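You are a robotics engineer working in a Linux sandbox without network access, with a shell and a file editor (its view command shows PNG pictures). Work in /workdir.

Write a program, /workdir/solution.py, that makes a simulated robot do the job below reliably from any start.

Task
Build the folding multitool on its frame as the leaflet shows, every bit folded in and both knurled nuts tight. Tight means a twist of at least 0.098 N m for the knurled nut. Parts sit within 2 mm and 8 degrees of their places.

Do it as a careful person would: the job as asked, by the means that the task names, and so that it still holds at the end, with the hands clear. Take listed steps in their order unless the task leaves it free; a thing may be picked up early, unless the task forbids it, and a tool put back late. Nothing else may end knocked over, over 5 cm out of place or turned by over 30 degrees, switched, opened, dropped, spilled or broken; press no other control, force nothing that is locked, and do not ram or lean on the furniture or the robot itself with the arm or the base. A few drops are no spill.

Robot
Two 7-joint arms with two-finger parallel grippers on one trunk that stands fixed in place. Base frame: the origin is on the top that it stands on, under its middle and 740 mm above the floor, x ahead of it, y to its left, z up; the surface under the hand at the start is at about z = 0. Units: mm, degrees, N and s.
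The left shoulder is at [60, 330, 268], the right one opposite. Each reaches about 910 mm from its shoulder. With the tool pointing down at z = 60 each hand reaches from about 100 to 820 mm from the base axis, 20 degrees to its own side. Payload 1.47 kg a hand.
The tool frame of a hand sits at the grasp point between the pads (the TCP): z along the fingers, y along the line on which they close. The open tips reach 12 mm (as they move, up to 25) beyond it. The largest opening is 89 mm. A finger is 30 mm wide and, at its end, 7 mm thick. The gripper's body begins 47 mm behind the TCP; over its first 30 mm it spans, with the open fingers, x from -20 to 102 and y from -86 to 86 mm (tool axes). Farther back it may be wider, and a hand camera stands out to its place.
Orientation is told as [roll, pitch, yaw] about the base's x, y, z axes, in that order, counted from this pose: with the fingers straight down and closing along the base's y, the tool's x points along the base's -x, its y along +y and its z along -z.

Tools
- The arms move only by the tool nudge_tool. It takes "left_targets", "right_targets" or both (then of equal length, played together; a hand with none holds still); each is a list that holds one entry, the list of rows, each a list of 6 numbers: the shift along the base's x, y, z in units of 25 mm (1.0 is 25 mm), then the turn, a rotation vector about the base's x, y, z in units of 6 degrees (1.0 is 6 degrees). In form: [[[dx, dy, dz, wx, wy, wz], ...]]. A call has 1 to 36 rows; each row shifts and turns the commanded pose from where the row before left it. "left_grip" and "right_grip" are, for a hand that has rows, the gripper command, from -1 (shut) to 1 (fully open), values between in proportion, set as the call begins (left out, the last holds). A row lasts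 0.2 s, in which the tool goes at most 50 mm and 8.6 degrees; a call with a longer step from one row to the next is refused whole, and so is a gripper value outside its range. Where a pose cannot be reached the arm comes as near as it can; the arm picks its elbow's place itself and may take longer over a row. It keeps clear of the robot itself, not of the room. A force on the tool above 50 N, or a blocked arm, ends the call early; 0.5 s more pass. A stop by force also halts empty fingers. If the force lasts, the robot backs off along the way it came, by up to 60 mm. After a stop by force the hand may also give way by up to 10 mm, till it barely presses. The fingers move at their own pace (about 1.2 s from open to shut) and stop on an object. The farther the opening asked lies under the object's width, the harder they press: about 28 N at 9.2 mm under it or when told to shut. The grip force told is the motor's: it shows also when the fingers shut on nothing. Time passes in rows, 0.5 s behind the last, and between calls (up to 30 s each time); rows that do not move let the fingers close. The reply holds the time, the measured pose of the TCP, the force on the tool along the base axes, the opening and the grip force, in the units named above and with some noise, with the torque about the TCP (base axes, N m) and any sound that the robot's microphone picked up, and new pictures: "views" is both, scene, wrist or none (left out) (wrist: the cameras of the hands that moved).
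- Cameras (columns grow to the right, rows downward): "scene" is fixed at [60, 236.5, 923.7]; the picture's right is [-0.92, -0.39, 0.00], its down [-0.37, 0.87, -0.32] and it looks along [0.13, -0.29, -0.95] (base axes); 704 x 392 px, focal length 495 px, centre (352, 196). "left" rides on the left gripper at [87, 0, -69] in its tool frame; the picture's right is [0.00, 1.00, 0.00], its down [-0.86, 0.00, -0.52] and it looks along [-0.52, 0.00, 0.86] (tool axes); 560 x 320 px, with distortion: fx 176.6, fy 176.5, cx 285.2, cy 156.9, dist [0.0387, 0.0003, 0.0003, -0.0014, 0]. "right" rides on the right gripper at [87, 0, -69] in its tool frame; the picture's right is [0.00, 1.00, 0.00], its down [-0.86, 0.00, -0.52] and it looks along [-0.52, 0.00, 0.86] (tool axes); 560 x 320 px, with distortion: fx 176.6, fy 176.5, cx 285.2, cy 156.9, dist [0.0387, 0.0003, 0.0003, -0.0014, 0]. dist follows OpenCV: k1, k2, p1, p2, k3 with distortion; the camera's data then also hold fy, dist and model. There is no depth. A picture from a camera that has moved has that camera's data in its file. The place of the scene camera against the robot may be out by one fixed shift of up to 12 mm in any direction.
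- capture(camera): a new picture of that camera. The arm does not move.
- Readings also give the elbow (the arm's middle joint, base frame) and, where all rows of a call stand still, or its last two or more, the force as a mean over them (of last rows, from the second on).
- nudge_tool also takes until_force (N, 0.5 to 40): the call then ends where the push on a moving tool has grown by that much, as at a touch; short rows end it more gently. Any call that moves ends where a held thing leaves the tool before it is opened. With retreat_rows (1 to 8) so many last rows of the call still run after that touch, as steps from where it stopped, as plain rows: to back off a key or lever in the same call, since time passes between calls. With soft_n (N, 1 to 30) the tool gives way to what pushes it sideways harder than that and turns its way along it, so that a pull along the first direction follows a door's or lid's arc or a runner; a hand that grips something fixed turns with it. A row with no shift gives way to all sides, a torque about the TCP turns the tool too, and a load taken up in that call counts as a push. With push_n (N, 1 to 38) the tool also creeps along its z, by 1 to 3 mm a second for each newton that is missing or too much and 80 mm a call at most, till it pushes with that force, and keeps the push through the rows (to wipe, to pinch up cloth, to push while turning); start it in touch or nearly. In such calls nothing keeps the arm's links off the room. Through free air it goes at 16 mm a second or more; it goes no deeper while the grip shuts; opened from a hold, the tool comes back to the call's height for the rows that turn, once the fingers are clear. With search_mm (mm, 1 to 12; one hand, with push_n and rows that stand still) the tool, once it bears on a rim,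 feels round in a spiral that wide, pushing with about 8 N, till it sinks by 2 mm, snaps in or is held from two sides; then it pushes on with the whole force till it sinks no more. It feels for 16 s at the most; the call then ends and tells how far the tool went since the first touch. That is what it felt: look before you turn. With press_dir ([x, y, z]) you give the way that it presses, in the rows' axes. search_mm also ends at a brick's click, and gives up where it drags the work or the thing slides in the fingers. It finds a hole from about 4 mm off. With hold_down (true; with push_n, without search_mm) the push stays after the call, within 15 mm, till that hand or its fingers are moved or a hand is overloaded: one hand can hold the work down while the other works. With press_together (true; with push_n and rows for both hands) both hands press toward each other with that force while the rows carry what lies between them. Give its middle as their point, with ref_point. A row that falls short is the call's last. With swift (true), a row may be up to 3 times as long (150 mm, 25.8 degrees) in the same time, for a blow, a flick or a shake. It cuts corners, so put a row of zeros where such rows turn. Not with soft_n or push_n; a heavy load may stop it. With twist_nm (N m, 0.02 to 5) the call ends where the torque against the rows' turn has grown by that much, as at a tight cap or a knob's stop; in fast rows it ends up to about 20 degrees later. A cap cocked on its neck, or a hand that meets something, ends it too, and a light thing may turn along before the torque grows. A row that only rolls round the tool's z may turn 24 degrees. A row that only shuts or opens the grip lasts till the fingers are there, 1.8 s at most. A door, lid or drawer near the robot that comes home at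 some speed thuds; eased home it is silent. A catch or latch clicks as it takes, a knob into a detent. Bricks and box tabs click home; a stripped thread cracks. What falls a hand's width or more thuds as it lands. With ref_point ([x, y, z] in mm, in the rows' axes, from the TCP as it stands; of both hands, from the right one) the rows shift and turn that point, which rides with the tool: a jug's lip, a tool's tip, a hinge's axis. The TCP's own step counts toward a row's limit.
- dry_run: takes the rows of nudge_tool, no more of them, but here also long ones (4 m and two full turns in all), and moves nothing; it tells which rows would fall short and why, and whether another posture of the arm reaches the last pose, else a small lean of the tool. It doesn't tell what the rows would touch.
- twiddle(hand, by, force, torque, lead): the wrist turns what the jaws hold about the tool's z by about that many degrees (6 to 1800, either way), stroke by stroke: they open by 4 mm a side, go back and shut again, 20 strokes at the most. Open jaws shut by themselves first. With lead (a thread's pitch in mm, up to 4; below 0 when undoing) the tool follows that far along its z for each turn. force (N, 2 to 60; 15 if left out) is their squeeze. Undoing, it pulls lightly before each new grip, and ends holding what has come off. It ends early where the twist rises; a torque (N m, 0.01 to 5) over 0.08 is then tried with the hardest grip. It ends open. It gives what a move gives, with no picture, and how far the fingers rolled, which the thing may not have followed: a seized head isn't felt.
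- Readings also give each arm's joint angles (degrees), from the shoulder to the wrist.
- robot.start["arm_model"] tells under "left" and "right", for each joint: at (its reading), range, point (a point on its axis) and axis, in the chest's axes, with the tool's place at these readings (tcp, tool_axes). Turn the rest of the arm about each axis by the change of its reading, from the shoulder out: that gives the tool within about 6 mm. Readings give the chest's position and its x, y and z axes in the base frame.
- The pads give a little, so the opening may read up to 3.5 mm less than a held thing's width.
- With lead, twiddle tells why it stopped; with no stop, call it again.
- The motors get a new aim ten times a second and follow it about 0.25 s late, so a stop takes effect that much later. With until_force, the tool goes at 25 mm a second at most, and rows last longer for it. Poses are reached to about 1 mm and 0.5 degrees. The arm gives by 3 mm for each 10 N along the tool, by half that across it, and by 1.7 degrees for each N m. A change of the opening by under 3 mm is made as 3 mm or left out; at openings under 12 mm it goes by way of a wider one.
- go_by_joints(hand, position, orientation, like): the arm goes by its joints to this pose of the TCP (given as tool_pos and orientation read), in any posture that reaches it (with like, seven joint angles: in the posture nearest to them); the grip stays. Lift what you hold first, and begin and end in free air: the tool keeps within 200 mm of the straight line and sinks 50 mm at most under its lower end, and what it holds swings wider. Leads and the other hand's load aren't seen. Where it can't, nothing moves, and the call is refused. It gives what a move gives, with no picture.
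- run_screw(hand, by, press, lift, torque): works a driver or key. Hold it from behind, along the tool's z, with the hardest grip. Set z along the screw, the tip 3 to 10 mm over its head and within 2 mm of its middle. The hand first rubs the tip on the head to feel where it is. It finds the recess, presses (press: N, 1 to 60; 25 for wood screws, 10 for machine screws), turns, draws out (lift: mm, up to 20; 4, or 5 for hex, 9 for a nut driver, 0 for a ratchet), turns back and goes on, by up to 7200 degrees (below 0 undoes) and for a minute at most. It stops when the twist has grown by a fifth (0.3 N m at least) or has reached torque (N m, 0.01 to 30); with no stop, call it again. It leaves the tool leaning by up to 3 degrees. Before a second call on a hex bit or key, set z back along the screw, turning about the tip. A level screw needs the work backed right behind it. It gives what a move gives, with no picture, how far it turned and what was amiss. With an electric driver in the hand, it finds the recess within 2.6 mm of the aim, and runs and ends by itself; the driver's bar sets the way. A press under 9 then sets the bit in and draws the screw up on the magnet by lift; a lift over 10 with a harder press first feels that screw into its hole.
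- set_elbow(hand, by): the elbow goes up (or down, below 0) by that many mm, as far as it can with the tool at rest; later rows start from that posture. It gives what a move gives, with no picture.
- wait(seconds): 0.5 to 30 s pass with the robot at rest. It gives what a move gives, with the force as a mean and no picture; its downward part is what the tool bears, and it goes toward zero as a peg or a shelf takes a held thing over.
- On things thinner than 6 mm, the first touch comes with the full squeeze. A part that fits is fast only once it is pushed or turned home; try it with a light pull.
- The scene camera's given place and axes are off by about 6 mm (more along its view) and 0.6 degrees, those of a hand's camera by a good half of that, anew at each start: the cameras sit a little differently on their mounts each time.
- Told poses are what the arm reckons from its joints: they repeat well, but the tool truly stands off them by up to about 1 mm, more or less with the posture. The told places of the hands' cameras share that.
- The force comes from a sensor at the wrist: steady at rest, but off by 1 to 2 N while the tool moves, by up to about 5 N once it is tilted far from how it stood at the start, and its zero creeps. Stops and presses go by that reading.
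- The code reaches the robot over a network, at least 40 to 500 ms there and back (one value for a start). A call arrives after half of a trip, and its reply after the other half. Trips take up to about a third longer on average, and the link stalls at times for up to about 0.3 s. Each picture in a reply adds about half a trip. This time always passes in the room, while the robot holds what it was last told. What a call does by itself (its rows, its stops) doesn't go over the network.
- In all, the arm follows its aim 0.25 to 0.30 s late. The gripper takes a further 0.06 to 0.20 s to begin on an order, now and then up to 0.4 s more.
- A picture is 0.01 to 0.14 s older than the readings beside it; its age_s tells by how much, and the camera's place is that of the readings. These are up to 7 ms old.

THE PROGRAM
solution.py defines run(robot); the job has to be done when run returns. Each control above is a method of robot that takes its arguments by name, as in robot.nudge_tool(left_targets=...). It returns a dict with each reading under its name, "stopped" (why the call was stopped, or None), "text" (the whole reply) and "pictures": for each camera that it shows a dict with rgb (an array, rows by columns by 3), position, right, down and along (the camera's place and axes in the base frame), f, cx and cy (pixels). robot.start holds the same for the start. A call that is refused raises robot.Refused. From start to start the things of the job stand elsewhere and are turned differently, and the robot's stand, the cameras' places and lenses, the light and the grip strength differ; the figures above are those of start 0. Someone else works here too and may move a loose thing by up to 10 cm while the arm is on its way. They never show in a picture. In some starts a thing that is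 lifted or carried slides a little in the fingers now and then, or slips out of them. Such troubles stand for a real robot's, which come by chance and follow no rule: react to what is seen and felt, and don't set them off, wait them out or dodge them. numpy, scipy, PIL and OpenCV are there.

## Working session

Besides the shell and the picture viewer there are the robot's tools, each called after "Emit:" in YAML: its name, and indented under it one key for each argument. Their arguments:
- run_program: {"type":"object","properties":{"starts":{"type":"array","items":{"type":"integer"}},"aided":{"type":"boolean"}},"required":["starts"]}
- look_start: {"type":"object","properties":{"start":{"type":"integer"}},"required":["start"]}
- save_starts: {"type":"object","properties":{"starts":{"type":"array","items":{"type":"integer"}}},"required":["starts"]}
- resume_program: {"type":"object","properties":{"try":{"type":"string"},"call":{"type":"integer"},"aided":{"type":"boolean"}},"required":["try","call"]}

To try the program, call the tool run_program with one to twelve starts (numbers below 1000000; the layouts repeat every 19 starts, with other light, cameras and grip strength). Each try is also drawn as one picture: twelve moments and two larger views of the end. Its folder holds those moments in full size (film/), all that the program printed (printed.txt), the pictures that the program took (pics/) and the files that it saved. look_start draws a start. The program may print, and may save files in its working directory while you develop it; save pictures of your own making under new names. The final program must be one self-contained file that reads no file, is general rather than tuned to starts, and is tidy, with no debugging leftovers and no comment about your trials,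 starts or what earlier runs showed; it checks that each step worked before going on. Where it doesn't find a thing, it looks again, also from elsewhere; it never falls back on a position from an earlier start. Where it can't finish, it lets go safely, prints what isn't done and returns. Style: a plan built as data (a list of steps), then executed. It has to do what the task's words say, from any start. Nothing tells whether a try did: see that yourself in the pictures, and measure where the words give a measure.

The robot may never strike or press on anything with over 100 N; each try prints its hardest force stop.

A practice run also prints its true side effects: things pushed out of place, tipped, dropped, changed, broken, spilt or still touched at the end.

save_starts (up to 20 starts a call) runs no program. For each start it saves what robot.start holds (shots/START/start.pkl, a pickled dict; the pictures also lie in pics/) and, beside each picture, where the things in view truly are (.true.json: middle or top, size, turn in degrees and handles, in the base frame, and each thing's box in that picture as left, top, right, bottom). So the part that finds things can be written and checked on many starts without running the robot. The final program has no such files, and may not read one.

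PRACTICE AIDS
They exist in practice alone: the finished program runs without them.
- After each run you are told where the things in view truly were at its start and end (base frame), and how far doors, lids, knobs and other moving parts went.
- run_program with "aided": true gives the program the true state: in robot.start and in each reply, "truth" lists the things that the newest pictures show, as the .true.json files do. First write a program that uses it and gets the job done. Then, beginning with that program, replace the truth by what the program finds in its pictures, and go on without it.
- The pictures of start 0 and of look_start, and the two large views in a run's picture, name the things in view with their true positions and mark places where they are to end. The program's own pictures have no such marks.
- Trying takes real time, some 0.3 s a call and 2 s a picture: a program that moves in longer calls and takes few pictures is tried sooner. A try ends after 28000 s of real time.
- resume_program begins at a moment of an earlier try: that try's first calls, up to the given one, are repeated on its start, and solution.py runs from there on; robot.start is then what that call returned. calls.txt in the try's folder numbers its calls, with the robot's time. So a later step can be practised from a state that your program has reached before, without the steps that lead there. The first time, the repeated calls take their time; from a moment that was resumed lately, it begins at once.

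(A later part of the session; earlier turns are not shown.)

```bash
cd /workdir; cat src/60_job.py
```

```text
# ---------------------------------------------------------------- the skills

LEFT, RIGHT = 1, -1
LAYER = 5.0
SEATED, TIGHT, HARDEST = 0.06, 0.11, 0.16  # a nut's twists in N m; the task asks for 0.098
LEAN_BACK, LEAN_FORWARD, TOPPLE = 55.0, -20.0, 35.0  # a hand's pitches and its roll for turning a thing over

# Where a camera stands (x, y) and which way its hand is turned, to look over the table.
LOOKOUTS = {'right': [(290, 150, -90), (290, -50, -90), (290, -230, -90)], 'left': [(290, 100, 90), (290, 280, 90)]}
SECOND_LOOKOUTS = {'right': [(350, -100, 90), (350, -330, 90), (230, 60, 0), (230, -130, 0)],
                   'left': [(350, 100, -90), (350, 330, -90), (230, 170, 0)]}
# Views of the holder that tell how a camera sits on its hand: turn, height, distance short of the holder.
CALIBRATION_VIEWS = [(0, CLEAR, -37), (0, CLEAR, 55), (0, 130, 90), (90, 130, 50), (90, CLEAR, 0), (180, 130, 90),
                     (180, CLEAR, 55), (180, CLEAR, -37)]

Grasp = namedtuple('Grasp', 'cost hand pose gap width proper')


def alike(grasp, other, within=8):
    return (other is not None and grasp.hand is other.hand and apart(grasp.pose.origin, other.pose.origin) < within
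            and abs(grasp.pose.spin - other.pose.spin) < 10 and abs(grasp.pose.tilt - other.pose.tilt) < 10)


class Job:
    def __init__(self, robot):
        self.robot, self.bench = robot, Bench()
        self.hands = [Hand(robot, 'right'), Hand(robot, 'left')]
        self.active = None
        self.planned, self.failed = None, []  # the grasp under way, and those that came to nothing
        self.bad_places = []  # where laying the held thing down has failed
        self.middle = None  # the hand that has squared the bits up, and its pose then
        self.nuts = {}  # for each post that has a nut on it: the hand that turns it, and its place

    # ------------------------------------------------------------ getting about

    def route(self, hand, goal, gap):
        """A way to the goal that passes over everything and that the arm can follow, or None."""
        if self.active not in (None, hand):
            self.park(self.active)
        *climb, start = hand.way_up()
        end = hand.aloft(goal)
        nearest, height = min(CRAMPED, hand.outreach(start), hand.outreach(end)) - 10, max(start.origin[2], end.origin[2])
        hubs = [[lifted(place, height)] for place in ((300, 0), (240, -hand.side * 130), (300, hand.side * 300))]
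        for vias in ([], *hubs):
            way = [start, *(Pose(via, pose.spin, pose.lean) for via in vias for pose in (start, end)), end, goal]
            if all(self.bench.admits(pose, gap) and hand.outreach(pose) > nearest for pose in waypoints(way, 30, 15)[1:]):
                hindrance = hand.hindrance(*climb, *way)
                if not hindrance:
                    return climb + way
                if 'no clear posture' in hindrance:
                    break
        return None

    def travel(self, hand, goal, gap=None):
        way = self.route(hand, goal, gap or hand.gap)
        if way is None:
            self.park(hand)
            way = self.route(hand, goal, gap or hand.gap)
        if way is None:
            raise Trouble(f'the {hand.name} arm finds no way to {goal.origin.round()}')
        self.active = hand
        hand.sweep(way[:-1], gap)
        hand.move(goal, step=25, gap=gap)

    def park(self, hand):
        rest = Pose((350, hand.side * 400, 170), hand.side * 135)
        self.active = hand
        hand.sweep(self.route(hand, rest, hand.gap) or [*hand.way_up(), rest])
        self.active = None

    def unwind(self, hand):
        if abs(hand.joints[2]) > 90:
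            self.travel(hand, Pose((350, -hand.side * 70, 170), hand.side * 90))
            hand.unwind_shoulder()

    def get_ready(self):
        """Have both hands empty and both arms in an easy posture."""
        for hand in self.hands:
            if hand.load:
                self.lay_down(hand)
            self.unwind(hand)

    def idle_hand(self):
        """The hand that is at work, with nothing in it."""
        self.get_ready()
        return self.active or self.hands[0]

    def withdraw(self):
        for hand in reversed(self.hands):
            self.park(hand)

    # ------------------------------------------------------------ looking

    def overlook(self, hand, x, y, yaw):
        self.travel(hand, hand.looking_at((x, y), yaw, 170))
        if not hand.load and hand.gap < WIDE_OPEN - 3:
            hand.grip(WIDE_OPEN)
        return hand.look()

    def find_holder(self, hand):
        for x, y, yaw in [(290, y, hand.side * 90) for y in -hand.side * np.array([130, 40, 220, -50, -140])]:
            view = self.overlook(hand, x, y, yaw)
            for _, frame in HOLDER.spot(view, lifted((x, y), HOLDER_TOP), 300)[:5]:
                frame = HOLDER.search([frame.turned(angle) for angle in range(-6, 7, 2)], disc(9, 1.5), [view])
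                frame = HOLDER.fit(frame, [view], (0, 1, 2, 5))
                corners = view.project(frame.outer(lattice((-60, 60), (-20, 20))))
                if HOLDER.merit(frame, [view])[0] > 0.65 and view.shows(corners).all():
                    self.bench.holder = Frame.level(lifted(frame.origin, HOLDER_TOP), frame.yaw % 180)
                    return
        if self.bench.holder is None:
            raise Trouble('the frame and its holder are not to be seen')

    def calibrate_camera(self, hand):
        holder, views = self.bench.holder, []
        for angle, z, back in CALIBRATION_VIEWS:
            yaw = holder.yaw + (0 if hand.side > 0 else 180) + hand.side * angle
            self.travel(hand, hand.looking_at(holder.origin, yaw, z, back), WIDE_OPEN)
            views.append(hand.look())
        mount, holder = calibrate(views, holder)
        if np.sort([HOLDER.merit(holder, [view])[0] for view in views])[1] < 0.52:
            raise Trouble(f'the views of the {hand.name} camera do not agree')
        hand.mount, self.bench.holder = mount, holder

    def survey(self, lookouts):
        hands = sorted(self.hands, key=lambda hand: hand is not self.active)
        return [self.overlook(hand, *place) for hand in hands for place in lookouts[hand.name]]

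    def get_bearings(self):
        """Find the holder, learn how the cameras sit and note where the parts lie."""
        views = []
        for hand in self.hands:
            hand.mount, hand.board_colour = np.zeros(6), None
            self.find_holder(hand)
            self.calibrate_camera(hand)
            views += [self.overlook(hand, *place) for place in LOOKOUTS[hand.name]]
        self.bench.take_stock(views, KINDS.values())

    def find(self, kind):
        """The loose thing to try next for a part of this kind, looking again and from elsewhere if none is known."""
        views = []
        for lookouts, least in ((LOOKOUTS, 0.45), (SECOND_LOOKOUTS, 0.45), (None, 0.0)):
            things = [thing for thing in self.bench.likely(kind) if thing.score > least]
            if things:
                return min(things, key=lambda thing: apart(thing.frame.origin, self.bench.holder.origin))
            if lookouts:
                views += self.survey(lookouts)
                self.bench.take_stock(views, [kind])
        raise Trouble(f'no {kind.name} is to be seen')

    def viewpoints(self, thing, grasp):
        """Poses near a grasp that show the thing from above and from the side."""
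        hand, hover = grasp.hand, grasp.hand.aloft(grasp.pose)
        yaw, back, pitch = hover.spin, 26 if thing.kind.shape.period else 0, 0
        if hover.tilt > 1:
            yaw, back, pitch = bearing(hover.axes[:, 2]), -15, 12
        for angle, more in ((0, 0), (0, 30), (25, 0), (-25, 0), *product((45, -45, 90, -90, 135, -135, 180), [0])):
            above = hand.aloft(hand.looking_at(thing.frame.origin, yaw + angle, CLEAR, back + more, pitch))
            if hand.outreach(above) > min(CRAMPED, hand.outreach(hover)) and self.route(hand, above, grasp.gap):
                return above, hover
        return hover.drawn_back(30), hover

    def inspect(self, thing, grasp):
        """Measure a thing and its neighbours with the hand that is to take it."""
        hand, place, views = grasp.hand, thing.frame.origin, []
        for pose in self.viewpoints(thing, grasp):
            self.travel(hand, pose, grasp.gap)
            views.append(hand.look())
        if not self.bench.measure(thing, views):
            self.bench.dismiss(thing)
            raise Trouble(f'the {thing.kind.name} is not where it was seen')
        for kind in KINDS.values():
            for other in self.bench.likely(kind):
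                if other is not thing and other.score < 1 and apart(other.body(), place).min() < 32:
                    self.bench.measure(other, views)

    # ------------------------------------------------------------ picking up and laying down

    def stances(self, thing):
        """Ways to set the fingers: (yaw, pitch, where the thing's waist comes on the pads, extra cost).

        The hand leans to turn a thing over or to get at one near the robot; it then takes it at the pads' lowest corner.
        """
        shape, place = thing.shape, thing.frame.origin
        column = min(COLUMNS, key=lambda column: apart(column, place))
        cramped = apart(column, place) < 200
        anyway = (bearing(place - column) if cramped else self.bench.holder.yaw) + np.arange(0, 360, 15)
        yaws = [(thing.frame.yaw + 180, 0), (thing.frame.yaw, 3 * (shape.period == 360))] if shape.period else product(anyway, [0])

        def leaning(pitch, cost, shy=0.0):
            from_corner = [-np.sign(pitch) * shy, 0, shape.thick - shape.waist - 0.8]
            return pitch, [15 * np.sign(pitch), 0, 0] + turn([0, -pitch, 0]) @ from_corner, cost

        if shape.up[2] < 0:
            ways = [leaning(LEAN_BACK, 0), (0, (0, 0, 2.5), 30)]
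        elif shape.up[2] == 0:
            ways = [(0, (x, 0, 3.5), 10 - x) for x in (10, 0)]
        else:
            depths = (1.9,) if shape is NUT else (shape.waist + 0.5, shape.waist - 1.2)
            ways = [(0, (x, 0, depth), abs(x) / 3 - depth) for x, depth in product((0, -6, 6, -11, 11), depths)]
        if cramped:
            shy = 3.4 if shape.thick > 10 else 0.0
            ways += [leaning(pitch, 8 + abs(pitch) / 10 + 10 * (shape.up[2] <= 0), shy) for pitch in (-20, -32, 40, 55)]
        weight = 8 if shape.up[2] == 0 else 1
        return [(yaw, pitch, pad, weight * twist + cost) for (yaw, twist), (pitch, pad, cost) in product(yaws, ways)]

    def grasps(self, thing, before):
        """All ways to take a thing, each with its cost."""
        place, shape = thing.frame.origin, thing.shape
        obstacles = self.bench.obstacles(but=thing)
        obstacles = obstacles[apart(obstacles, place) < 200]
        for (x, width), (yaw, pitch, pad, cost), spare in product(thing.kind.holds, self.stances(thing), (11, 6)):
            waist, gap = thing.frame.outer([x, 0, -shape.waist]), width + spare
            pose = Pose.pitched(waist, yaw, pitch)
            pose = pose.shifted(-pose.axes @ pad)
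            lift = max(0, self.bench.ground(waist) + 0.8 - pose.outer(hand_hull(gap))[:, 2].min())
            pose = pose.shifted(lift * UP)
            if not self.bench.admits(pose, gap):
                continue
            room = clearance(pose.inner(obstacles), gap, width)
            up = pose.seeing(thing.frame).axes @ shape.up
            proper = x == 0 and up[2] > 0.98 and abs(up[0]) < 0.06 and (shape is not NUT or (pad[0] == 0 and lift < 1))
            crowding = np.interp(room, (-2, 0.4, 1.2, 4), (130, 40, 5.6, 0))
            cost += crowding + 15 * (x != 0) + abs(x) / 20 + 12 / spare + 2 * lift + 6 * (not proper)
            for hand in self.hands:
                grasp = Grasp(cost, hand, Pose(pose.origin, hand.spin_for(yaw, pose.origin), pose.lean), gap, width, proper)
                distance = hand.outreach(pose)
                if distance > CRAMPED - 30:
                    strain = distance / 100 + 15 * (distance < CRAMPED) + abs(grasp.pose.spin - hand.side * 90) / 60
                    habit = 15 * sum(alike(grasp, other) for other in self.failed) - 3 * alike(grasp, before, 30)
                    yield grasp._replace(cost=cost + strain + habit + (hand is not self.active))

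    def choose_grasp(self, thing, before=None):
        refused = set()
        for grasp in sorted(self.grasps(thing, before), key=lambda grasp: grasp.cost):
            posture = grasp.hand, round(grasp.pose.spin), round(grasp.pose.tilt)
            if posture not in refused and self.route(grasp.hand, grasp.pose, grasp.gap):
                self.planned = grasp
                return grasp
            refused.add(posture)
        self.bench.dismiss(thing)
        raise Trouble(f'the {thing.kind.name} lies out of reach')

    def approach(self, kind):
        """Find a part and hover over it. Gives the thing and the way to take it."""
        thing = self.find(kind)
        grasp = self.choose_grasp(thing)
        for _ in range(3):
            self.inspect(thing, grasp)
            before, grasp = grasp, self.choose_grasp(thing, grasp)
            if grasp.hand is before.hand and abs(grasp.pose.spin - before.pose.spin) < 35:
                break
        return thing, grasp

    def take(self, thing, grasp):
        """Grip a thing and lift it. Tells whether it sits right for fitting.

        Where the fingers have been held up before, the thing is not lying as it seems, and they shut as deep as they get.
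        """
        hand, pose, name = grasp.hand, grasp.pose, thing.kind.name
        short = pose.inner(thing.body())[:, 2].max() + 5
        self.travel(hand, hand.aloft(pose), grasp.gap)
        touched = hand.move(pose.drawn_back(short + 2), step=5, touch=6) or hand.close_in(pose, short, 0, 5)
        shortfall = pose.inner(hand.pose.origin)[2]
        deep = shortfall < (1.5 if touched else 3)
        if not deep and (shortfall > 8 or all(apart(other.pose.origin, pose.origin) > 15 for other in self.failed)):
            raise Trouble(f'the fingers do not get down beside the {name}')
        if touched:
            hand.move(hand.aim.shifted(1.0 * UP))
        hand.grip(0)
        if hand.gap < 2:
            raise Trouble(f'the fingers missed the {name}')
        seat = hand.pose.seeing(thing.frame)
        if grasp.proper:
            seat = Frame.level(seat.outer(-thing.shape.waist * UP) * [1, 0, 1] + thing.shape.waist * UP, seat.yaw)
        if hand.move(hand.aim.drawn_back(3), step=1.5, touch=6) and hand.gap > 2:
            self.bench.dismiss(thing)
            raise Trouble(f'what was taken for the {name} does not lift')
        hand.load = Thing(thing.kind, seat, shape=thing.shape)
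        self.bench.remove(thing)
        hand.rise()
        self.planned = None
        return deep and grasp.proper and abs(hand.gap - grasp.width) < 1.8

    def pick(self, kind):
        """Take a part so that it sits right for fitting; one that does not is first laid down in the open."""
< truncated lines 288-298 >
            hand.move(hand.aim.shifted(1.2 * UP))
        hand.load = None
        hand.grip(min(hand.gap + 8, WIDE_OPEN))
        hand.rise()

    def resting_poses(self, hand):
        """Poses that set the held thing down in the open, turned as far toward the right way up as the hand can lean.

        A thing that is held by its faces has stood on edge; the hand also rolls then, so that it falls flat.
        """
        held = hand.load
        up = held.frame.axes @ held.shape.up
        askew = np.degrees(np.arctan2(up[0], up[2]))
        pitch = wrap(180 - askew) if abs(askew) > 150 else np.clip(-askew, LEAN_FORWARD, LEAN_BACK)
        roll, drop = (TOPPLE, 3.4) if abs(hand.gap - held.kind.shape.thick) < 1.5 else (0, 1.2)
        body, obstacles = held.body(), self.bench.obstacles()
        for place, angle in product(self.bench.free_places()[:20], (0, 180, 45 * hand.side, -45 * hand.side)):
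            yaw = self.bench.holder.yaw + 90 - hand.side * 90 + angle
            pose = Pose(place, hand.spin_for(yaw, place), pitch * heading(yaw + 90) + roll * heading(yaw))
            pose = pose.shifted(lifted(place - pose.outer((body.min(0) + body.max(0)) / 2), hand.overhang(pose) + drop))
            untried = all(apart(pose.origin, other) > 25 for other in self.bad_places)
            if untried and clearance(pose.inner(obstacles), hand.gap + 8, 0) > 5:
                yield pose

    def lay_down(self, hand):
        self.unwind(hand)
        held = hand.load
        pose = next((pose for pose in self.resting_poses(hand) if self.route(hand, pose, hand.gap)), None)
        if pose is None:
            raise Trouble(f'there is no room to lay the {held.kind.name} down')
        self.bad_places.append(pose.origin)
        self.travel(hand, pose.shifted(8 * UP))
        hand.move(pose, step=1.0, touch=3)
        self.bad_places.clear()
        lying = hand.pose.carrying(held.frame)
        up = lying.axes @ held.shape.up
        shape = min(held.kind.shapes, key=lambda shape: abs(shape.up[2] - up[2]))
        frame = Frame.level(lifted(lying.origin, BOARD_TOP + shape.thick), lying.yaw if shape.up[2] else bearing(up))
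        self.bench.loose.append(Thing(held.kind, frame, 2.0, shape))
        self.let_go(hand)

    # ------------------------------------------------------------ fitting

    def sight_post(self, hand, side, yaw):
        """Look at a post from straight above. Gives its tip and the view."""
        for _ in range(2):
            self.travel(hand, hand.looking_at(self.bench.post(side), yaw))
            view = hand.look()
            holder = HOLDER.search([self.bench.holder], disc(4, 0.8), [view])
            guess = Frame.level(self.bench.post(side) + holder.origin - self.bench.holder.origin, 0)
            post = POST.fit(POST.search([guess], disc(2, 0.4), [view]), [view], (0, 1))
            if HOLDER.merit(holder, [view])[0] > 0.35:
                if apart(holder.origin, self.bench.holder.origin) > 1.5:
                    self.bench.holder = holder
                return post.origin, view
            self.find_holder(hand)
        raise Trouble('the post is not where it was')

    def check_seat(self, hand, view):
        """See that the held part has not slid in the fingers."""
        held = hand.load
        expected = hand.pose.carrying(held.frame)
        turns = [expected.turned(angle) for angle in (range(-9, 10, 3) if held.shape.period == 360 else [0])]
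        near, far = (held.shape.search(turns, np.outer(np.arange(-span, span + 0.1, 0.4), hand.pose.axes[:, 0]), [view])
                     for span in (1.2, 8))
        if held.shape.merit(far, [view])[0] > held.shape.merit(near, [view])[0] + 0.1:
            raise Trouble(f'the {held.kind.name} has slid in the fingers')
        seen = held.shape.fit(near, [view], (0, 1, 5) if held.shape.period else (0, 1))
        if held.shape.period == 360:
            held.frame = held.frame.turned(expected.seeing(seen).yaw)
        return seen

    def aim_at_post(self, hand, side):
        """The pose that has the held part's foot on the tip of its post (side 0: of both), or the empty fingers' tips."""
        held = hand.load

        def hand_yaw(axis):
            if held and held.shape.period == 360:
                return axis + 90 + 90 * side - held.frame.yaw
            return axis + 90 - 90 * hand.side

        tips = []
        for post in [side] if side else [-hand.side, hand.side]:
            tip, view = self.sight_post(hand, post, hand_yaw(self.bench.holder.yaw))
            if held:
                self.check_seat(hand, view)
            tips.append(tip)
        axis = self.bench.holder.yaw if side else bearing((tips[1] - tips[0]) * hand.side)
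        pose = Pose(np.mean(tips, 0), hand.spin_for(hand_yaw(axis), tips[0]))
        return pose.shifted(-pose.axes @ held.frame.outer(-held.shape.thick * UP)) if held else pose

    def lower_onto_post(self, hand, side, depth):
        """Lower the held part till it is that far down the post. Gives the pose at the tip and the force in free air."""
        pose = self.aim_at_post(hand, side)
        self.travel(hand, pose.drawn_back(6))
        unloaded = hand.sideways_force()
        hand.close_in(pose, 6, -5, 5)
        hand.work_down(pose.origin[2] - depth - 0.9)
        if hand.pose.origin[2] > pose.origin[2] - depth + 0.2:
            raise Trouble(f'the {hand.load.kind.name} does not go onto the post')
        return pose, unloaded

    def feel_height(self, hand, pose, gap, lowest):
        """Come down with the finger tips that far apart; gives the height at which they touch."""
        self.travel(hand, pose.at_height(CLEAR), gap)
        hand.close_in(pose.at_height(lowest), CLEAR - lowest, 0, 5)
        height = hand.pose.origin[2]
        hand.rise()
        return height

    def slide_home(self, hand, z, unloaded):
        """Slide the held part down its post and let go of it just short of the height z of the finger tips."""
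        hand.work_down(z + 5, 1.6)
        hand.work_down(z + 1.2)
        if hand.pose.origin[2] > z + 3:
            raise Trouble(f'the {hand.load.kind.name} jams on the post')
        if hand.pose.origin[2] < z + 0.7 or not hand.on_aim:
            hand.move(hand.aim.at_height(z + 1.4))
        hand.ease(unloaded)
        self.let_go(hand)

    def sees_spacer(self, hand, side, top):
        """Whether a spacer shows round a post at this height."""
        tip, view = self.sight_post(hand, side, hand.aim.spin)
        seen = SPACER.search([Frame.level(lifted(tip, top), 0)], disc(1.2, 0.4), [view])
        ring = sample(view.tinted(SPACER.tint), view.project(seen.outer(arc(0, 4.6, 0)[0])))
        return SPACER.merit(seen, [view])[0] > 0.55 and ring.mean() > 0.1

    def thread(self, name, side, level):
        """Put a part on its post and slide it down to its level. If in doubt whether it is there, feel for it."""
        kind, foot = KINDS[name], HOLDER_TOP + level * LAYER
        hand, top = self.pick(kind), foot + kind.shape.thick
        try:
            pose, unloaded = self.lower_onto_post(hand, side, 3)
            self.slide_home(hand, pose.origin[2] + foot - POST_TOP, unloaded)
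            doubt = kind.shape is SPACER and not self.sees_spacer(hand, side, top)
        except Dropped:
            if apart(hand.pose.origin, self.bench.post(side)) > 15:
                raise
            hand.load, doubt = None, True
            hand.rise()
        if doubt:
            outside = self.aim_at_post(hand, side).shifted(10 * side * self.bench.holder.axes[:, 0])
            if abs(self.feel_height(hand, outside, 8.5, foot + 1) - top) > 1.5:
                raise Dropped(kind)
        self.bench.missing[kind] -= 1
        self.bench.stack_top = top

    def sight_bit(self, hand, shape, folded):
        """The frame of the topmost bit, which is near the given one if it is folded in."""
        self.travel(hand, hand.looking_at(self.bench.holder.origin, hand.aim.spin, back=30), 25)
        view = hand.look()
        for turns in (range(-24, 25), range(-180, 180, 2)):
            frames = [folded.turned(angle).moved([0, 0, 0, 0, droop, 0]) for angle in turns for droop in (0, 5)]
            seen = shape.fit(shape.search(frames, disc(1.2, 0.6), [view]), [view])
            if shape.merit(seen, [view])[0] > 0.35:
                return seen
        raise Trouble('the bit is not to be seen on its post')

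    def straighten(self, name, side):
        """See that the topmost bit points at the other post; else lift it a little, so that its tip is free, and swing it in."""
        hand, kind = self.idle_hand(), KINDS[name]
        folded = Frame.level(lifted(self.bench.post(side), self.bench.stack_top), self.bench.holder.yaw + 90 + 90 * side)
        seen = self.sight_bit(hand, kind.shape, folded)
        skew = wrap(seen.yaw - folded.yaw)
        if abs(skew) < 2.8:
            return
        place = lifted(seen.origin, self.bench.stack_top - LAYER + 1.2)
        pose = Pose(place, hand.spin_for(self.bench.holder.yaw + 90 - 90 * hand.side, place) + skew)
        self.travel(hand, pose.at_height(CLEAR), 25)
        unloaded = hand.sideways_force()
        if hand.close_in(pose, CLEAR - place[2], 0, 5):
            raise Trouble(f'the fingers met something beside the {name}')
        hand.grip(0)
        hand.move(hand.aim.shifted(5 * UP), step=1.0, touch=10)
        hand.move(Pose(hand.aim.origin, hand.aim.spin - skew))
        hand.work_down(place[2] + 0.6)
        hand.ease(unloaded)
        self.let_go(hand)
        if abs(wrap(self.sight_bit(hand, kind.shape, folded).yaw - folded.yaw)) > 2.8:
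            raise Trouble(f'the {name} is not folded in')

    def pinch(self, hand, pose):
        """Shut the fingers on the stack from both sides. Gives the gap that is left."""
        self.travel(hand, pose.drawn_back(self.bench.stack_top + 6 - pose.origin[2]), 60)
        if hand.move(pose, step=2, touch=5):
            raise Trouble('something lies beside the bits')
        hand.grip(0)
        gap = hand.gap
        self.let_go(hand)
        return gap

    def fold_in(self):
        """Square the bits up between the fingers."""
        hand = self.idle_hand()
        self.middle = hand, self.aim_at_post(hand, 0).at_height(HOLDER_TOP + 2)
        if self.pinch(*self.middle) > 8:
            raise Trouble('a bit sticks out')

    def tuck_in(self, edge):
        """Push the bits back under the plate. Where the hand leans out over an edge, its finger gets in beneath it."""
        self.get_ready()
        hand, pose = self.middle
        if edge:
            lean = -30 * edge * self.bench.holder.axes[:, 0]
            pose = Pose(lifted(pose.origin, self.bench.stack_top - PLATE.thick / 2), pose.spin, lean).drawn_back(-7.5)
        if self.pinch(hand, pose) > 17.5:
            raise Trouble('a bit does not go under the plate')

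    def start_nut(self, side):
        """Set a nut on a post and give it its first turns."""
        kind = KINDS['nut']
        hand = self.pick(kind)
        post = self.lower_onto_post(hand, side, 1.0)[0].carrying(hand.load.frame).origin
        hand.load = None
        self.nuts[side] = hand, post
        self.bench.missing[kind] -= 1
        hand.twiddle(540, SEATED)
        self.let_go(hand)

    def straddle_nut(self, hand, post, z):
        pose = Pose(lifted(post, z), hand.spin_for(self.bench.holder.yaw + 90 - 90 * hand.side, post))
        self.travel(hand, pose.at_height(CLEAR), 26)
        if hand.close_in(pose, CLEAR - z, 0, 5):
            raise Trouble('the fingers meet something beside the nut')

    def turn_nut(self, side, z, angle, twist):
        """Turn a nut, beginning with the finger tips at the height z. The hand settles on the nut, which tells its place."""
        hand, post = self.nuts[side]
        hand.move(Pose(lifted(post, z), hand.aim.spin), step=3)
        stop = hand.twiddle(angle, twist)
        self.nuts[side] = hand, (post + hand.pose.origin) / 2
        return stop

    def nut_height(self, side):
        """How far a nut stands above its seat, by touch."""
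        hand, post = self.nuts[side]
        proud = self.feel_height(hand, Pose(post, hand.aim.spin), 0.1, POST_TOP + 1) - self.bench.stack_top - NUT.thick
        if proud < -1.8:
            del self.nuts[side]
            self.bench.missing[KINDS['nut']] += 1
            raise Dropped(KINDS['nut'])
        return proud

    def tighten(self, side):
        """Run a nut down, turn it as hard as the fingers can, and test its twist and its height."""
        def resists(angle, twist):
            return 'torque' in self.turn_nut(side, self.bench.stack_top + 2.2 + THREAD_PITCH * angle / 360, angle, twist)

        if side not in self.nuts:
            self.start_nut(side)
        hand, post = self.nuts[side]
        self.straddle_nut(hand, post, self.bench.stack_top + 4)
        tight = any(resists(540, SEATED) for _ in range(6))
        if tight:
            resists(90, HARDEST)
            tight = resists(45, TIGHT)
        self.let_go(hand)
        if self.nut_height(side) > 1.5 or not tight:
            raise Trouble('the nut does not come tight')

    def slacken(self, side):
        """Undo a nut a little, so that the bits on its post turn freely."""
        if side in self.nuts:
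            hand, post = self.nuts[side]
            self.straddle_nut(hand, post, self.bench.stack_top + 2.2)
            hand.grip(0)
            if abs(hand.gap - KINDS['nut'].holds[0][1]) > 3:
                raise Trouble('the fingers missed the nut')
            hand.move(Pose(hand.aim.origin, hand.aim.spin + 135))
            self.let_go(hand)

    def check_bits(self):
        """See from above that no bit shows beside the plate. What glare feigns in one view is gone in the other."""
        hand, holder = self.idle_hand(), self.bench.holder

        def shows(edge, back):
            self.travel(hand, hand.looking_at(holder.outer([0, 7 * edge, 0]), holder.yaw + 90 - 90 * hand.side, back=back), 25)
            return protrusion(hand.look(), holder, edge, self.bench.stack_top - PLATE.thick - LAYER / 2) > 1.0

        if any(shows(edge, 22) and shows(edge, 38) for edge in (-1, 1)):
            raise Unfolded('a bit sticks out beside the plate')

    # ------------------------------------------------------------ mending

    def recover(self, trouble):
        """Leave the working hand empty and clear of everything."""
        hand = self.active
        if self.planned:
            self.failed.append(self.planned)
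            self.planned = None
        if hand is None:
            return
        if isinstance(trouble, Dropped):
            hand.load = None
            hand.rise()
            self.bench.take_stock(self.survey(LOOKOUTS), [trouble.kind])
        elif hand.load:
            hand.rise()
            self.lay_down(hand)
        else:
            self.let_go(hand)
```

```bash
cd /workdir; cat src/40_arm.py src/70_plan.py
```

```text
# ---------------------------------------------------------------- the hands

TIP = 25.2  # how far the shut finger tips reach beyond the TCP
CAMERA = np.array([-87.0, 0.0, 94.0])  # where a hand carries its camera
WIDE_OPEN = 89.0
THREAD_PITCH = 0.8
CRAMPED = 210.0  # nearer to its foot than this, an arm has to swing its elbow out
CLEAR = 76.0  # finger tips and what they hold pass over the posts at this height
ARM_FEET = {'left': np.array([60.0, 330.0, 0.0]), 'right': np.array([60.0, -330.0, 0.0])}
COLUMNS = [np.zeros(3), *ARM_FEET.values()]  # where the robot's trunk and arms stand on the table


class Trouble(Exception):
    """A step went wrong in a way that another try may mend."""


class Dropped(Trouble):
    """The held part has left the fingers."""

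    def __init__(self, kind):
        super().__init__(f'the {kind.name} slipped out of the fingers')
        self.kind = kind


class Unfolded(Trouble):
    """A bit has swung out under the plate."""


class Pose(Frame):
    """A hand's pose, at its finger tips: x points away from its camera, y is the closing line, z runs up the fingers.

    The spin is the yaw as the wrist has it, so it may lie beyond half a turn. The lean is a rotation vector.
    """

    def __init__(self, tip, spin, lean=(0.0, 0.0, 0.0)):
        self.spin, self.lean = float(spin), np.array(lean, float)
        super().__init__(tip, turn(lean) @ turn(UP * spin))

    @classmethod
    def pitched(cls, tip, spin, pitch):
        """Leaning over the finger tips, away from the camera if the pitch is above 0."""
        return cls(tip, spin, pitch * heading(spin + 90))

    def shifted(self, by):
        return Pose(self.origin + by, self.spin, self.lean)

    def at_height(self, z):
        return self.shifted(UP * (z - self.origin[2]))

    def drawn_back(self, by):
        return self.shifted(by * self.axes[:, 2])

    def toward(self, other, share):
        pairs = (self.origin, other.origin), (self.spin, other.spin), (self.lean, other.lean)
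        return Pose(*(a + (b - a) * share for a, b in pairs))


def hand_hull(gap):
    """Outermost points of a hand: finger tips, finger links, the box on its back and its camera."""
    return np.array([[x, side * y, z] for side in (-1, 1) for xs, y, z in (
        ((-15, 15), gap / 2 + 7, 0), ((-15, 15), 55 + gap / 3, 68), ((57,), 30, 105), ((-106,), 22, 80)) for x in xs])


def waypoints(poses, step, swing):
    way = list(poses[:1])
    for a, b in zip(poses, poses[1:]):
        angle = abs(b.spin - a.spin) + np.linalg.norm(b.lean - a.lean)
        count = int(np.ceil(max(np.linalg.norm(b.origin - a.origin) / step, angle / swing)))
        way += [a.toward(b, (i + 1) / count) for i in range(count)]
    return way


def rows_along(way):
    return [[*map(float, (b.outer(TIP * UP) - a.outer(TIP * UP)) / 25), *map(float, rotvec(b.axes @ a.axes.T) / 6)]
            for a, b in zip(way, way[1:])]


class Hand:
    """One arm. Rows go on from the commanded pose, the aim; the measured pose scatters round it."""

    def __init__(self, robot, name):
        self.robot, self.name, self.side = robot, name, 1 if name == 'left' else -1
        self.mount, self.board_colour = np.zeros(6), None
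        self.load = None
        self.read(robot.start)
        self.camera = self.pose.seeing(camera_frame(robot.start['pictures'][name]))

    def spin_for(self, yaw, place, wrist=0.0):
        """The spin with this yaw at which the last joint comes nearest to the given angle."""
        near = bearing(place - ARM_FEET[self.name]) + self.side * (wrist + 170)
        return near + wrap(yaw - near)

    def read(self, reply, aim=None):
        axes = Rotation.from_euler('xyz', reply[f'{self.name}_orientation'], degrees=True).as_matrix()
        hinge = np.cross(UP, axes[:, 2])
        size = np.linalg.norm(hinge)
        lean = hinge / max(size, 1e-9) * np.degrees(np.arctan2(size, axes[2, 2]))
        tcp = np.array(reply[f'{self.name}_tool_pos'], float)
        spin = self.spin_for(rotvec(turn(-lean) @ axes)[2], tcp + 250 * axes[:, 2], reply[f'{self.name}_joint angles'][6])
        self.pose = Pose(tcp - TIP * axes[:, 2], spin, lean)
        self.gap, self.joints = reply[f'{self.name}_finger_gap'], reply[f'{self.name}_joint angles']
        self.force = np.array(reply.get(f'{self.name}_mean force', reply[f'{self.name}_wrist_force']))
        self.on_aim = aim is not None and not reply.get('stopped') and np.linalg.norm(aim.origin - self.pose.origin) < 2.5
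        self.readings = self.readings + 1 if self.on_aim else 1
        self.aim = aim.toward(self.pose, 1 / min(self.readings, 6)) if self.on_aim else self.pose
        return reply.get('stopped')

    def nudge(self, way, gap=None, **options):
        if gap is not None:
            options[f'{self.name}_grip'] = float(np.clip((gap + 0.6) / 45 - 1, -1, 1))
        reply = self.robot.nudge_tool(**{f'{self.name}_targets': [rows_along([self.aim, *way])]}, **options)
        stopped = self.read(reply, None if 'push_n' in options else way[-1])
        if self.load and (self.gap < 2 or 'left the tool' in (stopped or '')):
            raise Dropped(self.load.kind)
        return stopped

    def move(self, *poses, step=40.0, gap=None, touch=None):
        """Go through the poses. With touch (N), stop at a push that hard and tell whether there was one."""
        options = {} if touch is None else {'until_force': touch}
        way = waypoints([self.aim, *poses], step, 8.0)[1:] + [poses[-1]] * (touch is None)
        misses = 0
        while way:
            part, way = way[:28], way[28:]
            stopped = self.nudge(waypoints([self.aim, part[0]], 45.0, 8.3)[1:-1] + part, gap, **options)
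            if stopped and touch is not None:
                return True
            if stopped:
                raise Trouble(f'the {self.name} arm was stopped: {stopped}')
            if not self.on_aim and touch is None:
                misses += 1
                lags = [np.linalg.norm(pose.origin - self.pose.origin) + abs(pose.spin - self.pose.spin) for pose in part]
                if misses < 4:
                    way = part[min(np.argmin(lags) + 1, len(part) - 1):] + way
                elif lags[-1] > 10:
                    raise Trouble(f'the {self.name} arm fell short of its aim')
        return False

    def close_in(self, pose, start, end, touch):
        """Come down the fingers' line from start to end short of a pose. The first stretch is repeated, making up
        for its sideways miss, till it runs true. Tells whether something was touched."""
        for _ in range(5):
            if self.move(pose.drawn_back(start), pose.drawn_back(start - 3.5), step=1.2, touch=touch):
                return True
            miss = apart(pose.inner(self.pose.origin), 0)
            if miss < 0.4:
                break
            self.aim = self.aim.toward(self.pose, 0.6)
        if miss > 2:
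            raise Trouble(f'the {self.name} arm does not get into line')
        return self.move(self.aim.drawn_back(end - pose.inner(self.aim.origin)[2]), step=1.0, touch=touch)

    def work_down(self, z, step=1.0):
        """Take the held part down its post to a height. Where it is held up, it feels round for the way on.

        If it finds none it pushes no harder, since the part would turn in the fingers and slip past the post.
        """
        resting = self.force[2]
        while self.pose.origin[2] > z + 0.6:
            before = self.pose.origin[2]
            if not self.move(self.aim.at_height(z), step=step, touch=8) and self.force[2] < resting + 2.5:
                return
            if self.pose.origin[2] > before - 0.4:
                self.nudge([self.aim] * 2, push_n=8, search_mm=2)
                if self.pose.origin[2] > before - 2:
                    return

    def sideways_force(self, shift=0.0):
        self.nudge([self.aim.shifted(shift)] * 4)
        return self.force * [1, 1, 0]

    def ease(self, unloaded):
        """Shift till the held part no longer bears sideways on its post, or it would spin as the fingers open."""
        shift = 0.0
        for _ in range(8):
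            push = self.sideways_force(shift) - unloaded
            if np.linalg.norm(push) < 0.5:
                return
            shift = 0.3 * push / np.linalg.norm(push)

    def overhang(self, pose):
        """How far the hand and what it holds hang under the middle of its finger tips."""
        points = hand_hull(self.gap)
        if self.load:
            points = np.concatenate([points, self.load.body()])
        return -(points @ pose.axes[2]).min()

    def outreach(self, pose):
        return apart(pose.outer(285 * UP), ARM_FEET[self.name])

    def aloft(self, pose):
        return pose.drawn_back(max(0, CLEAR + self.overhang(pose) - pose.origin[2]) / pose.axes[2, 2])

    def way_up(self):
        """Poses that lead to the height for travelling: up the fingers' line, veering off if the robot is in the way."""
        top = self.aloft(self.aim)
        if top.origin[2] > self.aim.origin[2] + 1:
            veers = [by * heading(yaw) for by in (25, 60) for yaw in (0, 45, -45, 90, -90)]
            for share, veer in [(1, 0), *product((0.5, 0), veers)]:
                way = [self.aim.toward(top, share), top.shifted(veer)]
                if not self.hindrance(*way):
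                    return way
        return [self.aim]

    def rise(self):
        self.move(self.aim.drawn_back(6), step=3)
        self.move(*self.way_up(), step=25)

    def grip(self, gap):
        stopped = self.nudge([self.aim], gap)
        if stopped:
            raise Trouble(f'the {self.name} fingers were stopped: {stopped}')

    def twiddle(self, angle, twist):
        """Turn a nut that far, or till it resists with that twist (N m). Tells why it stopped."""
        try:
            reply = self.robot.twiddle(hand=self.name, by=angle, force=15, torque=twist, lead=THREAD_PITCH)
        except self.robot.Refused:
            self.read(self.robot.wait(seconds=0.5))
            self.grip(24)
            return ''
        return self.read(reply) or ''

    def hindrance(self, *poses):
        """Why the arm could not go through these poses; empty if it can."""
        rows = rows_along(waypoints([self.aim, *poses], 120.0, 45.0))
        text = self.robot.dry_run(**{f'{self.name}_targets': [rows]})['text'] if rows else ''
        return '' if 'every row is in reach' in text else text

    def look(self):
        picture = self.robot.capture(camera=self.name)['pictures'][self.name]
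        corners = self.pose.outer([[-15, -self.gap / 2, 0], [-15, self.gap / 2, 0]])
        view = View(picture, self.pose.carrying(self.camera), self.mount, self.board_colour, corners)
        self.board_colour = view.board_colour
        return view

    def looking_at(self, place, yaw, z=CLEAR, back=0.0, pitch=0.0):
        """The pose with the camera straight above a place, or that far short of it."""
        tip = lifted(place, z) - ((turn([0, pitch, 0]) @ CAMERA)[0] + back) * heading(yaw)
        return Pose.pitched(tip, self.spin_for(yaw, tip), pitch)

    def change_posture(self, control, **arguments):
        try:
            self.read(control(hand=self.name, **arguments))
        except self.robot.Refused:
            pass

    def keep_elbow_up(self):
        """Left alone, the elbow wanders sideways and down, toward the walls."""
        if abs(np.sin(np.radians(self.joints[1])) * np.sin(np.radians(self.joints[2]))) > 0.28:
            self.change_posture(self.robot.set_elbow, by=300)

    def unwind_shoulder(self):
        """With the upper arm upright, turn the first and third joints against each other till the third is central."""
        self.change_posture(self.robot.go_by_joints, position=self.pose.outer(TIP * UP).tolist(),
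                            orientation=Rotation.from_matrix(self.pose.axes).as_euler('xyz', degrees=True).tolist(),
                            like=[wrap(self.joints[0] + self.joints[2]), 0.0, 0.0, *self.joints[3:]])

    def sweep(self, poses, gap=None):
        """Go through poses in free air, a stretch at a time."""
        way = waypoints([self.aim, *poses], 25.0 if self.load else 40.0, 8.0)[1:]
        count = int(np.ceil(len(way) / 12))
        for i in range(count):
            self.move(*way[i * len(way) // count:(i + 1) * len(way) // count], step=45.0, gap=gap)
            self.keep_elbow_up()


# ---------------------------------------------------------------- the plan

# Nothing can follow a vital step that fails. A check's remedy lists the steps that put right what it finds.
Step = namedtuple('Step', 'words skill arguments vital remedy tries', defaults=[(), True, (), 12])
POSTS = {LEFT: 'left', RIGHT: 'right'}
LEAFLET = [('blue', LEFT), ('green', RIGHT), ('red', LEFT), ('purple', RIGHT), ('orange', LEFT)]  # from the frame up


def make_plan():
    stack, nuts, slacken, tighten = [], [], [], []
    for level, (colour, side) in enumerate(LEAFLET):
        stack += [Step(f'put the {colour} bit on the {POSTS[side]} post', Job.thread, (f'{colour} bit', side, level)),
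                  Step(f'fold the {colour} bit in', Job.straighten, (f'{colour} bit', side)),
                  Step(f'put a spacer on the {POSTS[-side]} post', Job.thread, ('spacer', -side, level))]
    for side, name in POSTS.items():
        slacken += [Step(f'slacken the {name} nut', Job.slacken, (side,), tries=3)]
        tighten += [Step(f'tighten the {name} nut', Job.tighten, (side,), vital=False)]
        nuts += [Step(f'start a nut on the {name} post', Job.start_nut, (side,), vital=False), tighten[-1]]
    tuck_in = [Step('push the bits back under the plate', Job.tuck_in, (edge,), vital=False, tries=2) for edge in (0, -1, 1, 0)]
    check = Step('have every bit folded in under the plate', Job.check_bits, vital=False, remedy=tuck_in, tries=3)
    return [Step('clear the view', Job.withdraw), Step('find the frame and the parts', Job.get_bearings), *stack,
            Step('square the bits up', Job.fold_in),
            Step('put the side plate on both posts', Job.thread, ('plate', 0, len(LEAFLET))), check, *nuts,
            check._replace(words='have every bit still folded in', remedy=[*slacken, *tuck_in, *tighten]),
            Step('take the hands away', Job.withdraw)]


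def attempt(job, action, *arguments):
    """Do something; give the trouble that it met, if any."""
    try:
        action(job, *arguments)
    except (Trouble, job.robot.Refused) as trouble:
        return trouble
    return None


def carry_out(job, step):
    """Try a step till it works. Gives the steps that stay undone."""
    trouble, undone = None, []
    for _ in range(step.tries):
        if isinstance(trouble, Unfolded):
            undone = execute(job, step.remedy)
            if any(other.vital for other in undone):
                break
        trouble = mishap = attempt(job, step.skill, *step.arguments)
        if trouble is None:
            return undone
        print(f'{step.words}: {trouble}')
        while isinstance(mishap := attempt(job, Job.recover, mishap), Dropped):
            print(f'{step.words}: {mishap}')
    return [*undone, step]


def execute(job, steps):
    """Carry out steps in their order. Gives those that stay undone."""
    undone = []
    for index, step in enumerate(steps):
        undone += carry_out(job, step)
        if any(other.vital for other in undone):
            return undone + steps[index + 1:]
    return undone


def run(robot):
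    job = Job(robot)
    undone = execute(job, make_plan())
    if undone:
        attempt(job, Job.get_ready)
        attempt(job, Job.withdraw)
        print('Not done: ' + '; '.join(dict.fromkeys(step.words for step in undone)))
    else:
        print('The multitool is built, with every bit folded in and both nuts tight.')
```

```bash
cd /workdir; sed -n 283,302p src/60_job.py; cat src/50_bench.py
```

```text
        self.planned = None
        return deep and grasp.proper and abs(hand.gap - grasp.width) < 1.8

    def pick(self, kind):
        """Take a part so that it sits right for fitting; one that does not is first laid down in the open."""
        for _ in range(7):
            self.get_ready()
            thing, grasp = self.approach(kind)
            if self.take(thing, grasp):
                return grasp.hand
            self.lay_down(grasp.hand)
        raise Trouble(f'the {kind.name} does not sit right in the fingers')

    def let_go(self, hand):
        """Open the fingers, a little higher if they have touched, since their tips reach out as they open."""
        if not hand.on_aim:
            hand.move(hand.aim.shifted(1.2 * UP))
        hand.load = None
        hand.grip(min(hand.gap + 8, WIDE_OPEN))
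        hand.rise()


# ---------------------------------------------------------------- what stands where

class Kind:
    """A kind of part: its shapes (the right way up first), where the fingers may take it and how wide it is there
    (the proper place first), and the pegs (place, radius) that it rests on at first."""

    def __init__(self, name, shapes, holds, pegs, count=1):
        self.name, self.shapes, self.holds, self.pegs, self.count = name, shapes, holds, pegs, count
        self.shape = shapes[0]


KINDS = {kind.name: kind for kind in [
    *(Kind(f'{colour} bit', [shape], [(0, 14), (23, 7), (42, 4), (53, 4)], [(0, 4.5), (48, 9)]) for colour, shape in BITS.items()),
    Kind('spacer', [SPACER, SPACER_ON_ITS_SIDE], [(0, 12)], [(0, 4.5)], 5),
    Kind('plate', [PLATE], [(0, 16), (25, 16), (-25, 16), (40, 16), (-40, 16)], [(-37, 4.5), (37, 4.5)]),
    Kind('nut', [NUT, NUT_UPSIDE_DOWN, NUT_ON_ITS_SIDE], [(0, 16)], [], 2)]}


class Thing:
    """A part with its frame: in the room if it lies loose, in the hand if it is held."""

    def __init__(self, kind, frame, score=1.0, shape=None):
        self.kind, self.frame, self.score, self.shape = kind, frame, score, shape or kind.shape

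    def body(self):
        """Points round its top and its foot."""
        points = self.shape.points
        return self.frame.outer(np.concatenate([points, points * [1, 1, 0] - self.shape.thick * UP]))


def clearance(points, gap, width):
    """How far the nearest of the points (in a hand's frame) stays from the hand as its fingers shut from gap to width."""
    x, y, z = points[:, 0], abs(points[:, 1]), points[:, 2]
    outside = gap / 2 + np.interp(z, [0, 8, 14, 38, 68], [7.5, 7.5, 12, 12, 52])
    fingers = np.max([abs(x) - 15, y - outside, width / 2 - y, -5 * z], 0)
    body = np.max([x - np.interp(z, [68, 100], [20, 60]), -22 - x, y - 90, 62 - z], 0)
    camera = np.max([x, -110 - x, y - 30, 72 - z], 0)
    return float(np.min([fingers, body, camera], initial=99))


class Bench:
    """The holder, the board under it, the leaflet behind the board, the loose parts and the empty pegs."""

    def __init__(self):
        self.holder = None
        self.stack_top = HOLDER_TOP
        self.loose, self.dismissed = [], []
        self.pegs = np.zeros((0, 3))
        self.missing = {kind: kind.count for kind in KINDS.values()}

    def post(self, side):
        return self.holder.outer([side * POST_OFFSET, 0, POST_TOP - HOLDER_TOP])

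    def ground(self, points):
        """The height of the table, the board or the holder at these places."""
        local = self.holder.inner(points)
        over_board = np.all([(low < local[..., i]) & (local[..., i] < high) for i, (low, high) in enumerate(BOARD_SIDES)], 0)
        return np.where((abs(local[..., :2]) < (60, 20)).all(-1), HOLDER_TOP, BOARD_TOP * over_board)

    def room(self, points):
        """How far points are from the leaflet, which leans back behind the board, and from the side walls."""
        leaflet = self.holder.inner(points)[..., 1] - BOARD_SIDES[1][0] + 18 + 0.5 * points[..., 2]
        return np.minimum(leaflet, 630 - abs(points[..., 1]))

    def admits(self, pose, gap):
        hull = pose.outer(hand_hull(gap))
        return apart(hull[:, None], COLUMNS).min() > 48 and (self.holder is None or self.room(hull).min() > 0)

    def unhidden(self, view, kind):
        """A test of the places where a loose part could show: not behind the robot or the work, not on the leaflet."""
        eye = view.camera.origin

        def allowed(points):
            rays = points - eye
            free = (self.room(eye - rays * eye[2] / rays[..., 2:]) > -4) & (points[..., 0] > -30)
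            for foot, radius in zip(COLUMNS, (62, 72, 72)):
                share = ((foot - eye)[:2] * rays[..., :2]).sum(-1) / np.maximum(apart(rays, 0) ** 2, 1)
                free &= apart(eye + share.clip(0, 1)[..., None] * rays, foot) > radius
            for z in np.arange(HOLDER_TOP, POST_TOP + 6, 8):
                local = abs(self.holder.inner(eye + rays * (z - eye[2]) / rays[..., 2:]))
                if kind.name in ('plate', 'nut'):
                    free &= (local[..., 0] > 48) | (local[..., 1] > 11)
                elif kind.count > 1:
                    free &= apart(local, [POST_OFFSET, 0, 0]) > 10
            return free

        return allowed

    def spot(self, kind, view, centre, reach):
        return kind.shape.spot(view, centre, reach, self.unhidden(view, kind))

    def take_stock(self, views, kinds):
        """Note anew where the views suggest parts of these kinds."""
        for kind in kinds:
            found = []
            for view in views:
                below = lifted(view.camera.origin, 15 if kind.name == 'nut' else 20)
                for score, frame in self.spot(kind, view, below, 1.5 * view.camera.origin[2]):
                    slant = apart(frame.origin, below) / view.camera.origin[2]
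                    doubts = sum(other.kind is kind and apart(other.frame.origin, frame.origin) < 18 for other in self.dismissed)
                    found.append(Thing(kind, frame, score * (1 - 0.15 * slant) / 2 ** doubts))
            kept = []
            for thing in sorted(found, key=lambda thing: -thing.score):
                if all(apart(thing.frame.origin, other.frame.origin) > 26 for other in kept):
                    kept.append(thing)
            self.loose = [thing for thing in self.loose if thing.kind is not kind] + kept[:self.missing[kind] + 1]

    def dismiss(self, thing):
        """Forget a thing that came to nothing, and think less of what shows at its place from now on."""
        self.loose.remove(thing)
        self.dismissed.append(thing)

    def likely(self, kind):
        """The loose things that are taken for parts of this kind."""
        things = sorted((thing for thing in self.loose if thing.kind is kind), key=lambda thing: -thing.score)
        return things[:self.missing[kind]]

    def locate(self, shape, rough, views):
        """A thing's frame, from a rough one, a view from above and one from the side.

        Most likely it lies level on something known; else it lies level at another height, or leans.
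        """
        above, turning = views[0], [5] * bool(shape.period)
        long = shape.period and shape.up[2] > 0
        turns = [angle + flip for angle in (-8, -4, 0, 4, 8) for flip in range(0, shape.period, 180)]
        turns = turns if long else range(0, max(shape.period, 1), 15)
        if not long:
            rough = Frame.level(lifted(rough.origin, max(rough.origin[2], self.ground(rough.origin) + shape.thick)), 0)
        frame = shape.search([rough.turned(angle) for angle in turns], disc(6, 0.8), [above])
        frame = shape.fit(frame, [above], [0, 1, *turning])
        ray = above.camera.origin - frame.origin
        ray /= ray[2]
        supports = np.unique([*self.ground(frame.origin + disc(8, 8)), PEG_TOP])
        resting = shape.search([frame], np.outer(supports + shape.thick - frame.origin[2], ray), views)
        rises = np.outer(np.arange(supports[0] + shape.thick, 66) - frame.origin[2], ray)
        choices = [(shape.fit(resting, views, [0, 1, *turning]), 0.0),
                   (shape.fit(shape.search([frame], rises, views), views, [0, 1, 2, *turning]), 0.08 if long else 0.15)]
        if long:
            choices.append((shape.search([frame.moved([0, 0, 0, 0, pitch, 0]) for pitch in range(-42, 43, 6)], rises, views), 0.1))
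        best = max(choices, key=lambda choice: shape.merit(choice[0], views)[0] - choice[1])[0]
        return shape.fit(best, [above], [0, 1]) if best.tilt < 1 else best

    def measure(self, thing, views):
        """Find a thing anew in close views. Tells whether it is there."""
        place, roughs = thing.frame.origin, []
        spots = [frame for view in views for _, frame in self.spot(thing.kind, view, place, 30)[:2]]
        for frame in spots + [Frame.level(place, thing.frame.yaw)]:
            if all(apart(frame.origin, other.origin) > 4 for other in roughs):
                roughs.append(frame)
        frames = {shape: max((self.locate(shape, rough, views) for rough in roughs),
                             key=lambda frame: shape.merit(frame, views)[0] - apart(frame.origin, place) / 150)
                  for shape in thing.kind.shapes}
        merits = {shape: shape.merit(frame, views)[0] for shape, frame in frames.items()}
        shape = nut_shape(frames, views) if NUT in frames else max(merits, key=merits.get)
        frame, merit = frames[shape], merits[shape]
        if shape is thing.shape and shape.up[2] == 0 and abs(wrap(frame.yaw - thing.frame.yaw)) > 90:
            frame = frame.turned(180)  # a roller's ends look much alike, and it does not swap them by itself
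        if merit > 0.4:
            thing.score, thing.frame, thing.shape = 1 + merit, frame, shape
        return merit > 0.4

    def remove(self, thing):
        """A thing has been picked up; the pegs that it may have rested on stay."""
        self.loose.remove(thing)
        foot = thing.frame.outer([0, 0, -thing.shape.thick])
        if thing.frame.tilt < 5 and abs(foot[2] - PEG_TOP) < 1:
            for x, radius in thing.kind.pegs:
                rim = thing.frame.outer(arc(x, radius, 0, z=1 - thing.shape.thick)[0])
                self.pegs = np.concatenate([self.pegs, self.holder.inner(rim)])

    def obstacles(self, but=None):
        """Points on top of everything that stands on the table."""
        posts = [arc(side * POST_OFFSET, 3 if self.missing[KINDS['plate']] else 8, 0, z=z - HOLDER_TOP)[0]
                 for side in (-1, 1) for z in (POST_TOP, POST_TOP + 4)]
        stack = lattice(np.arange(-44, 45, 4), (-7, 0, 7)).reshape(-1, 3) + (self.stack_top - HOLDER_TOP) * UP
        (left, right), (far, near) = BOARD_SIDES
        corners = [(left, far), (right, far), (right, near), (left, near)]
        rim = [wall(a, b, 0, BOARD_TOP - HOLDER_TOP, 4)[0] for a, b in zip(corners, np.roll(corners, 1, 0))]
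        things = [thing.body() for kind in KINDS.values() for thing in self.likely(kind) if thing is not but]
        fixed = np.concatenate([HOLDER.points + BEVEL * UP, stack, self.pegs, *posts, *rim])
        return np.concatenate([self.holder.outer(fixed), *things])

    def free_places(self):
        """Places on the board near the holder, the roomiest first."""
        obstacles = self.obstacles()
        places = self.holder.outer(lattice(np.arange(-90, 91, 15), (-105, -90, -75, 60, 70)).reshape(-1, 3))
        body = lattice((-45, -20, 0, 20, 45), (0,)).reshape(-1, 3) @ self.holder.axes.T

        def merit(place):
            room = apart(obstacles[:, None], place + body).min()
            return min(room, 40) - apart(place, self.holder.outer([0, -90, 0])) / 50

        return [lifted(place, BOARD_TOP) for place in sorted(places, key=merit, reverse=True)]
```

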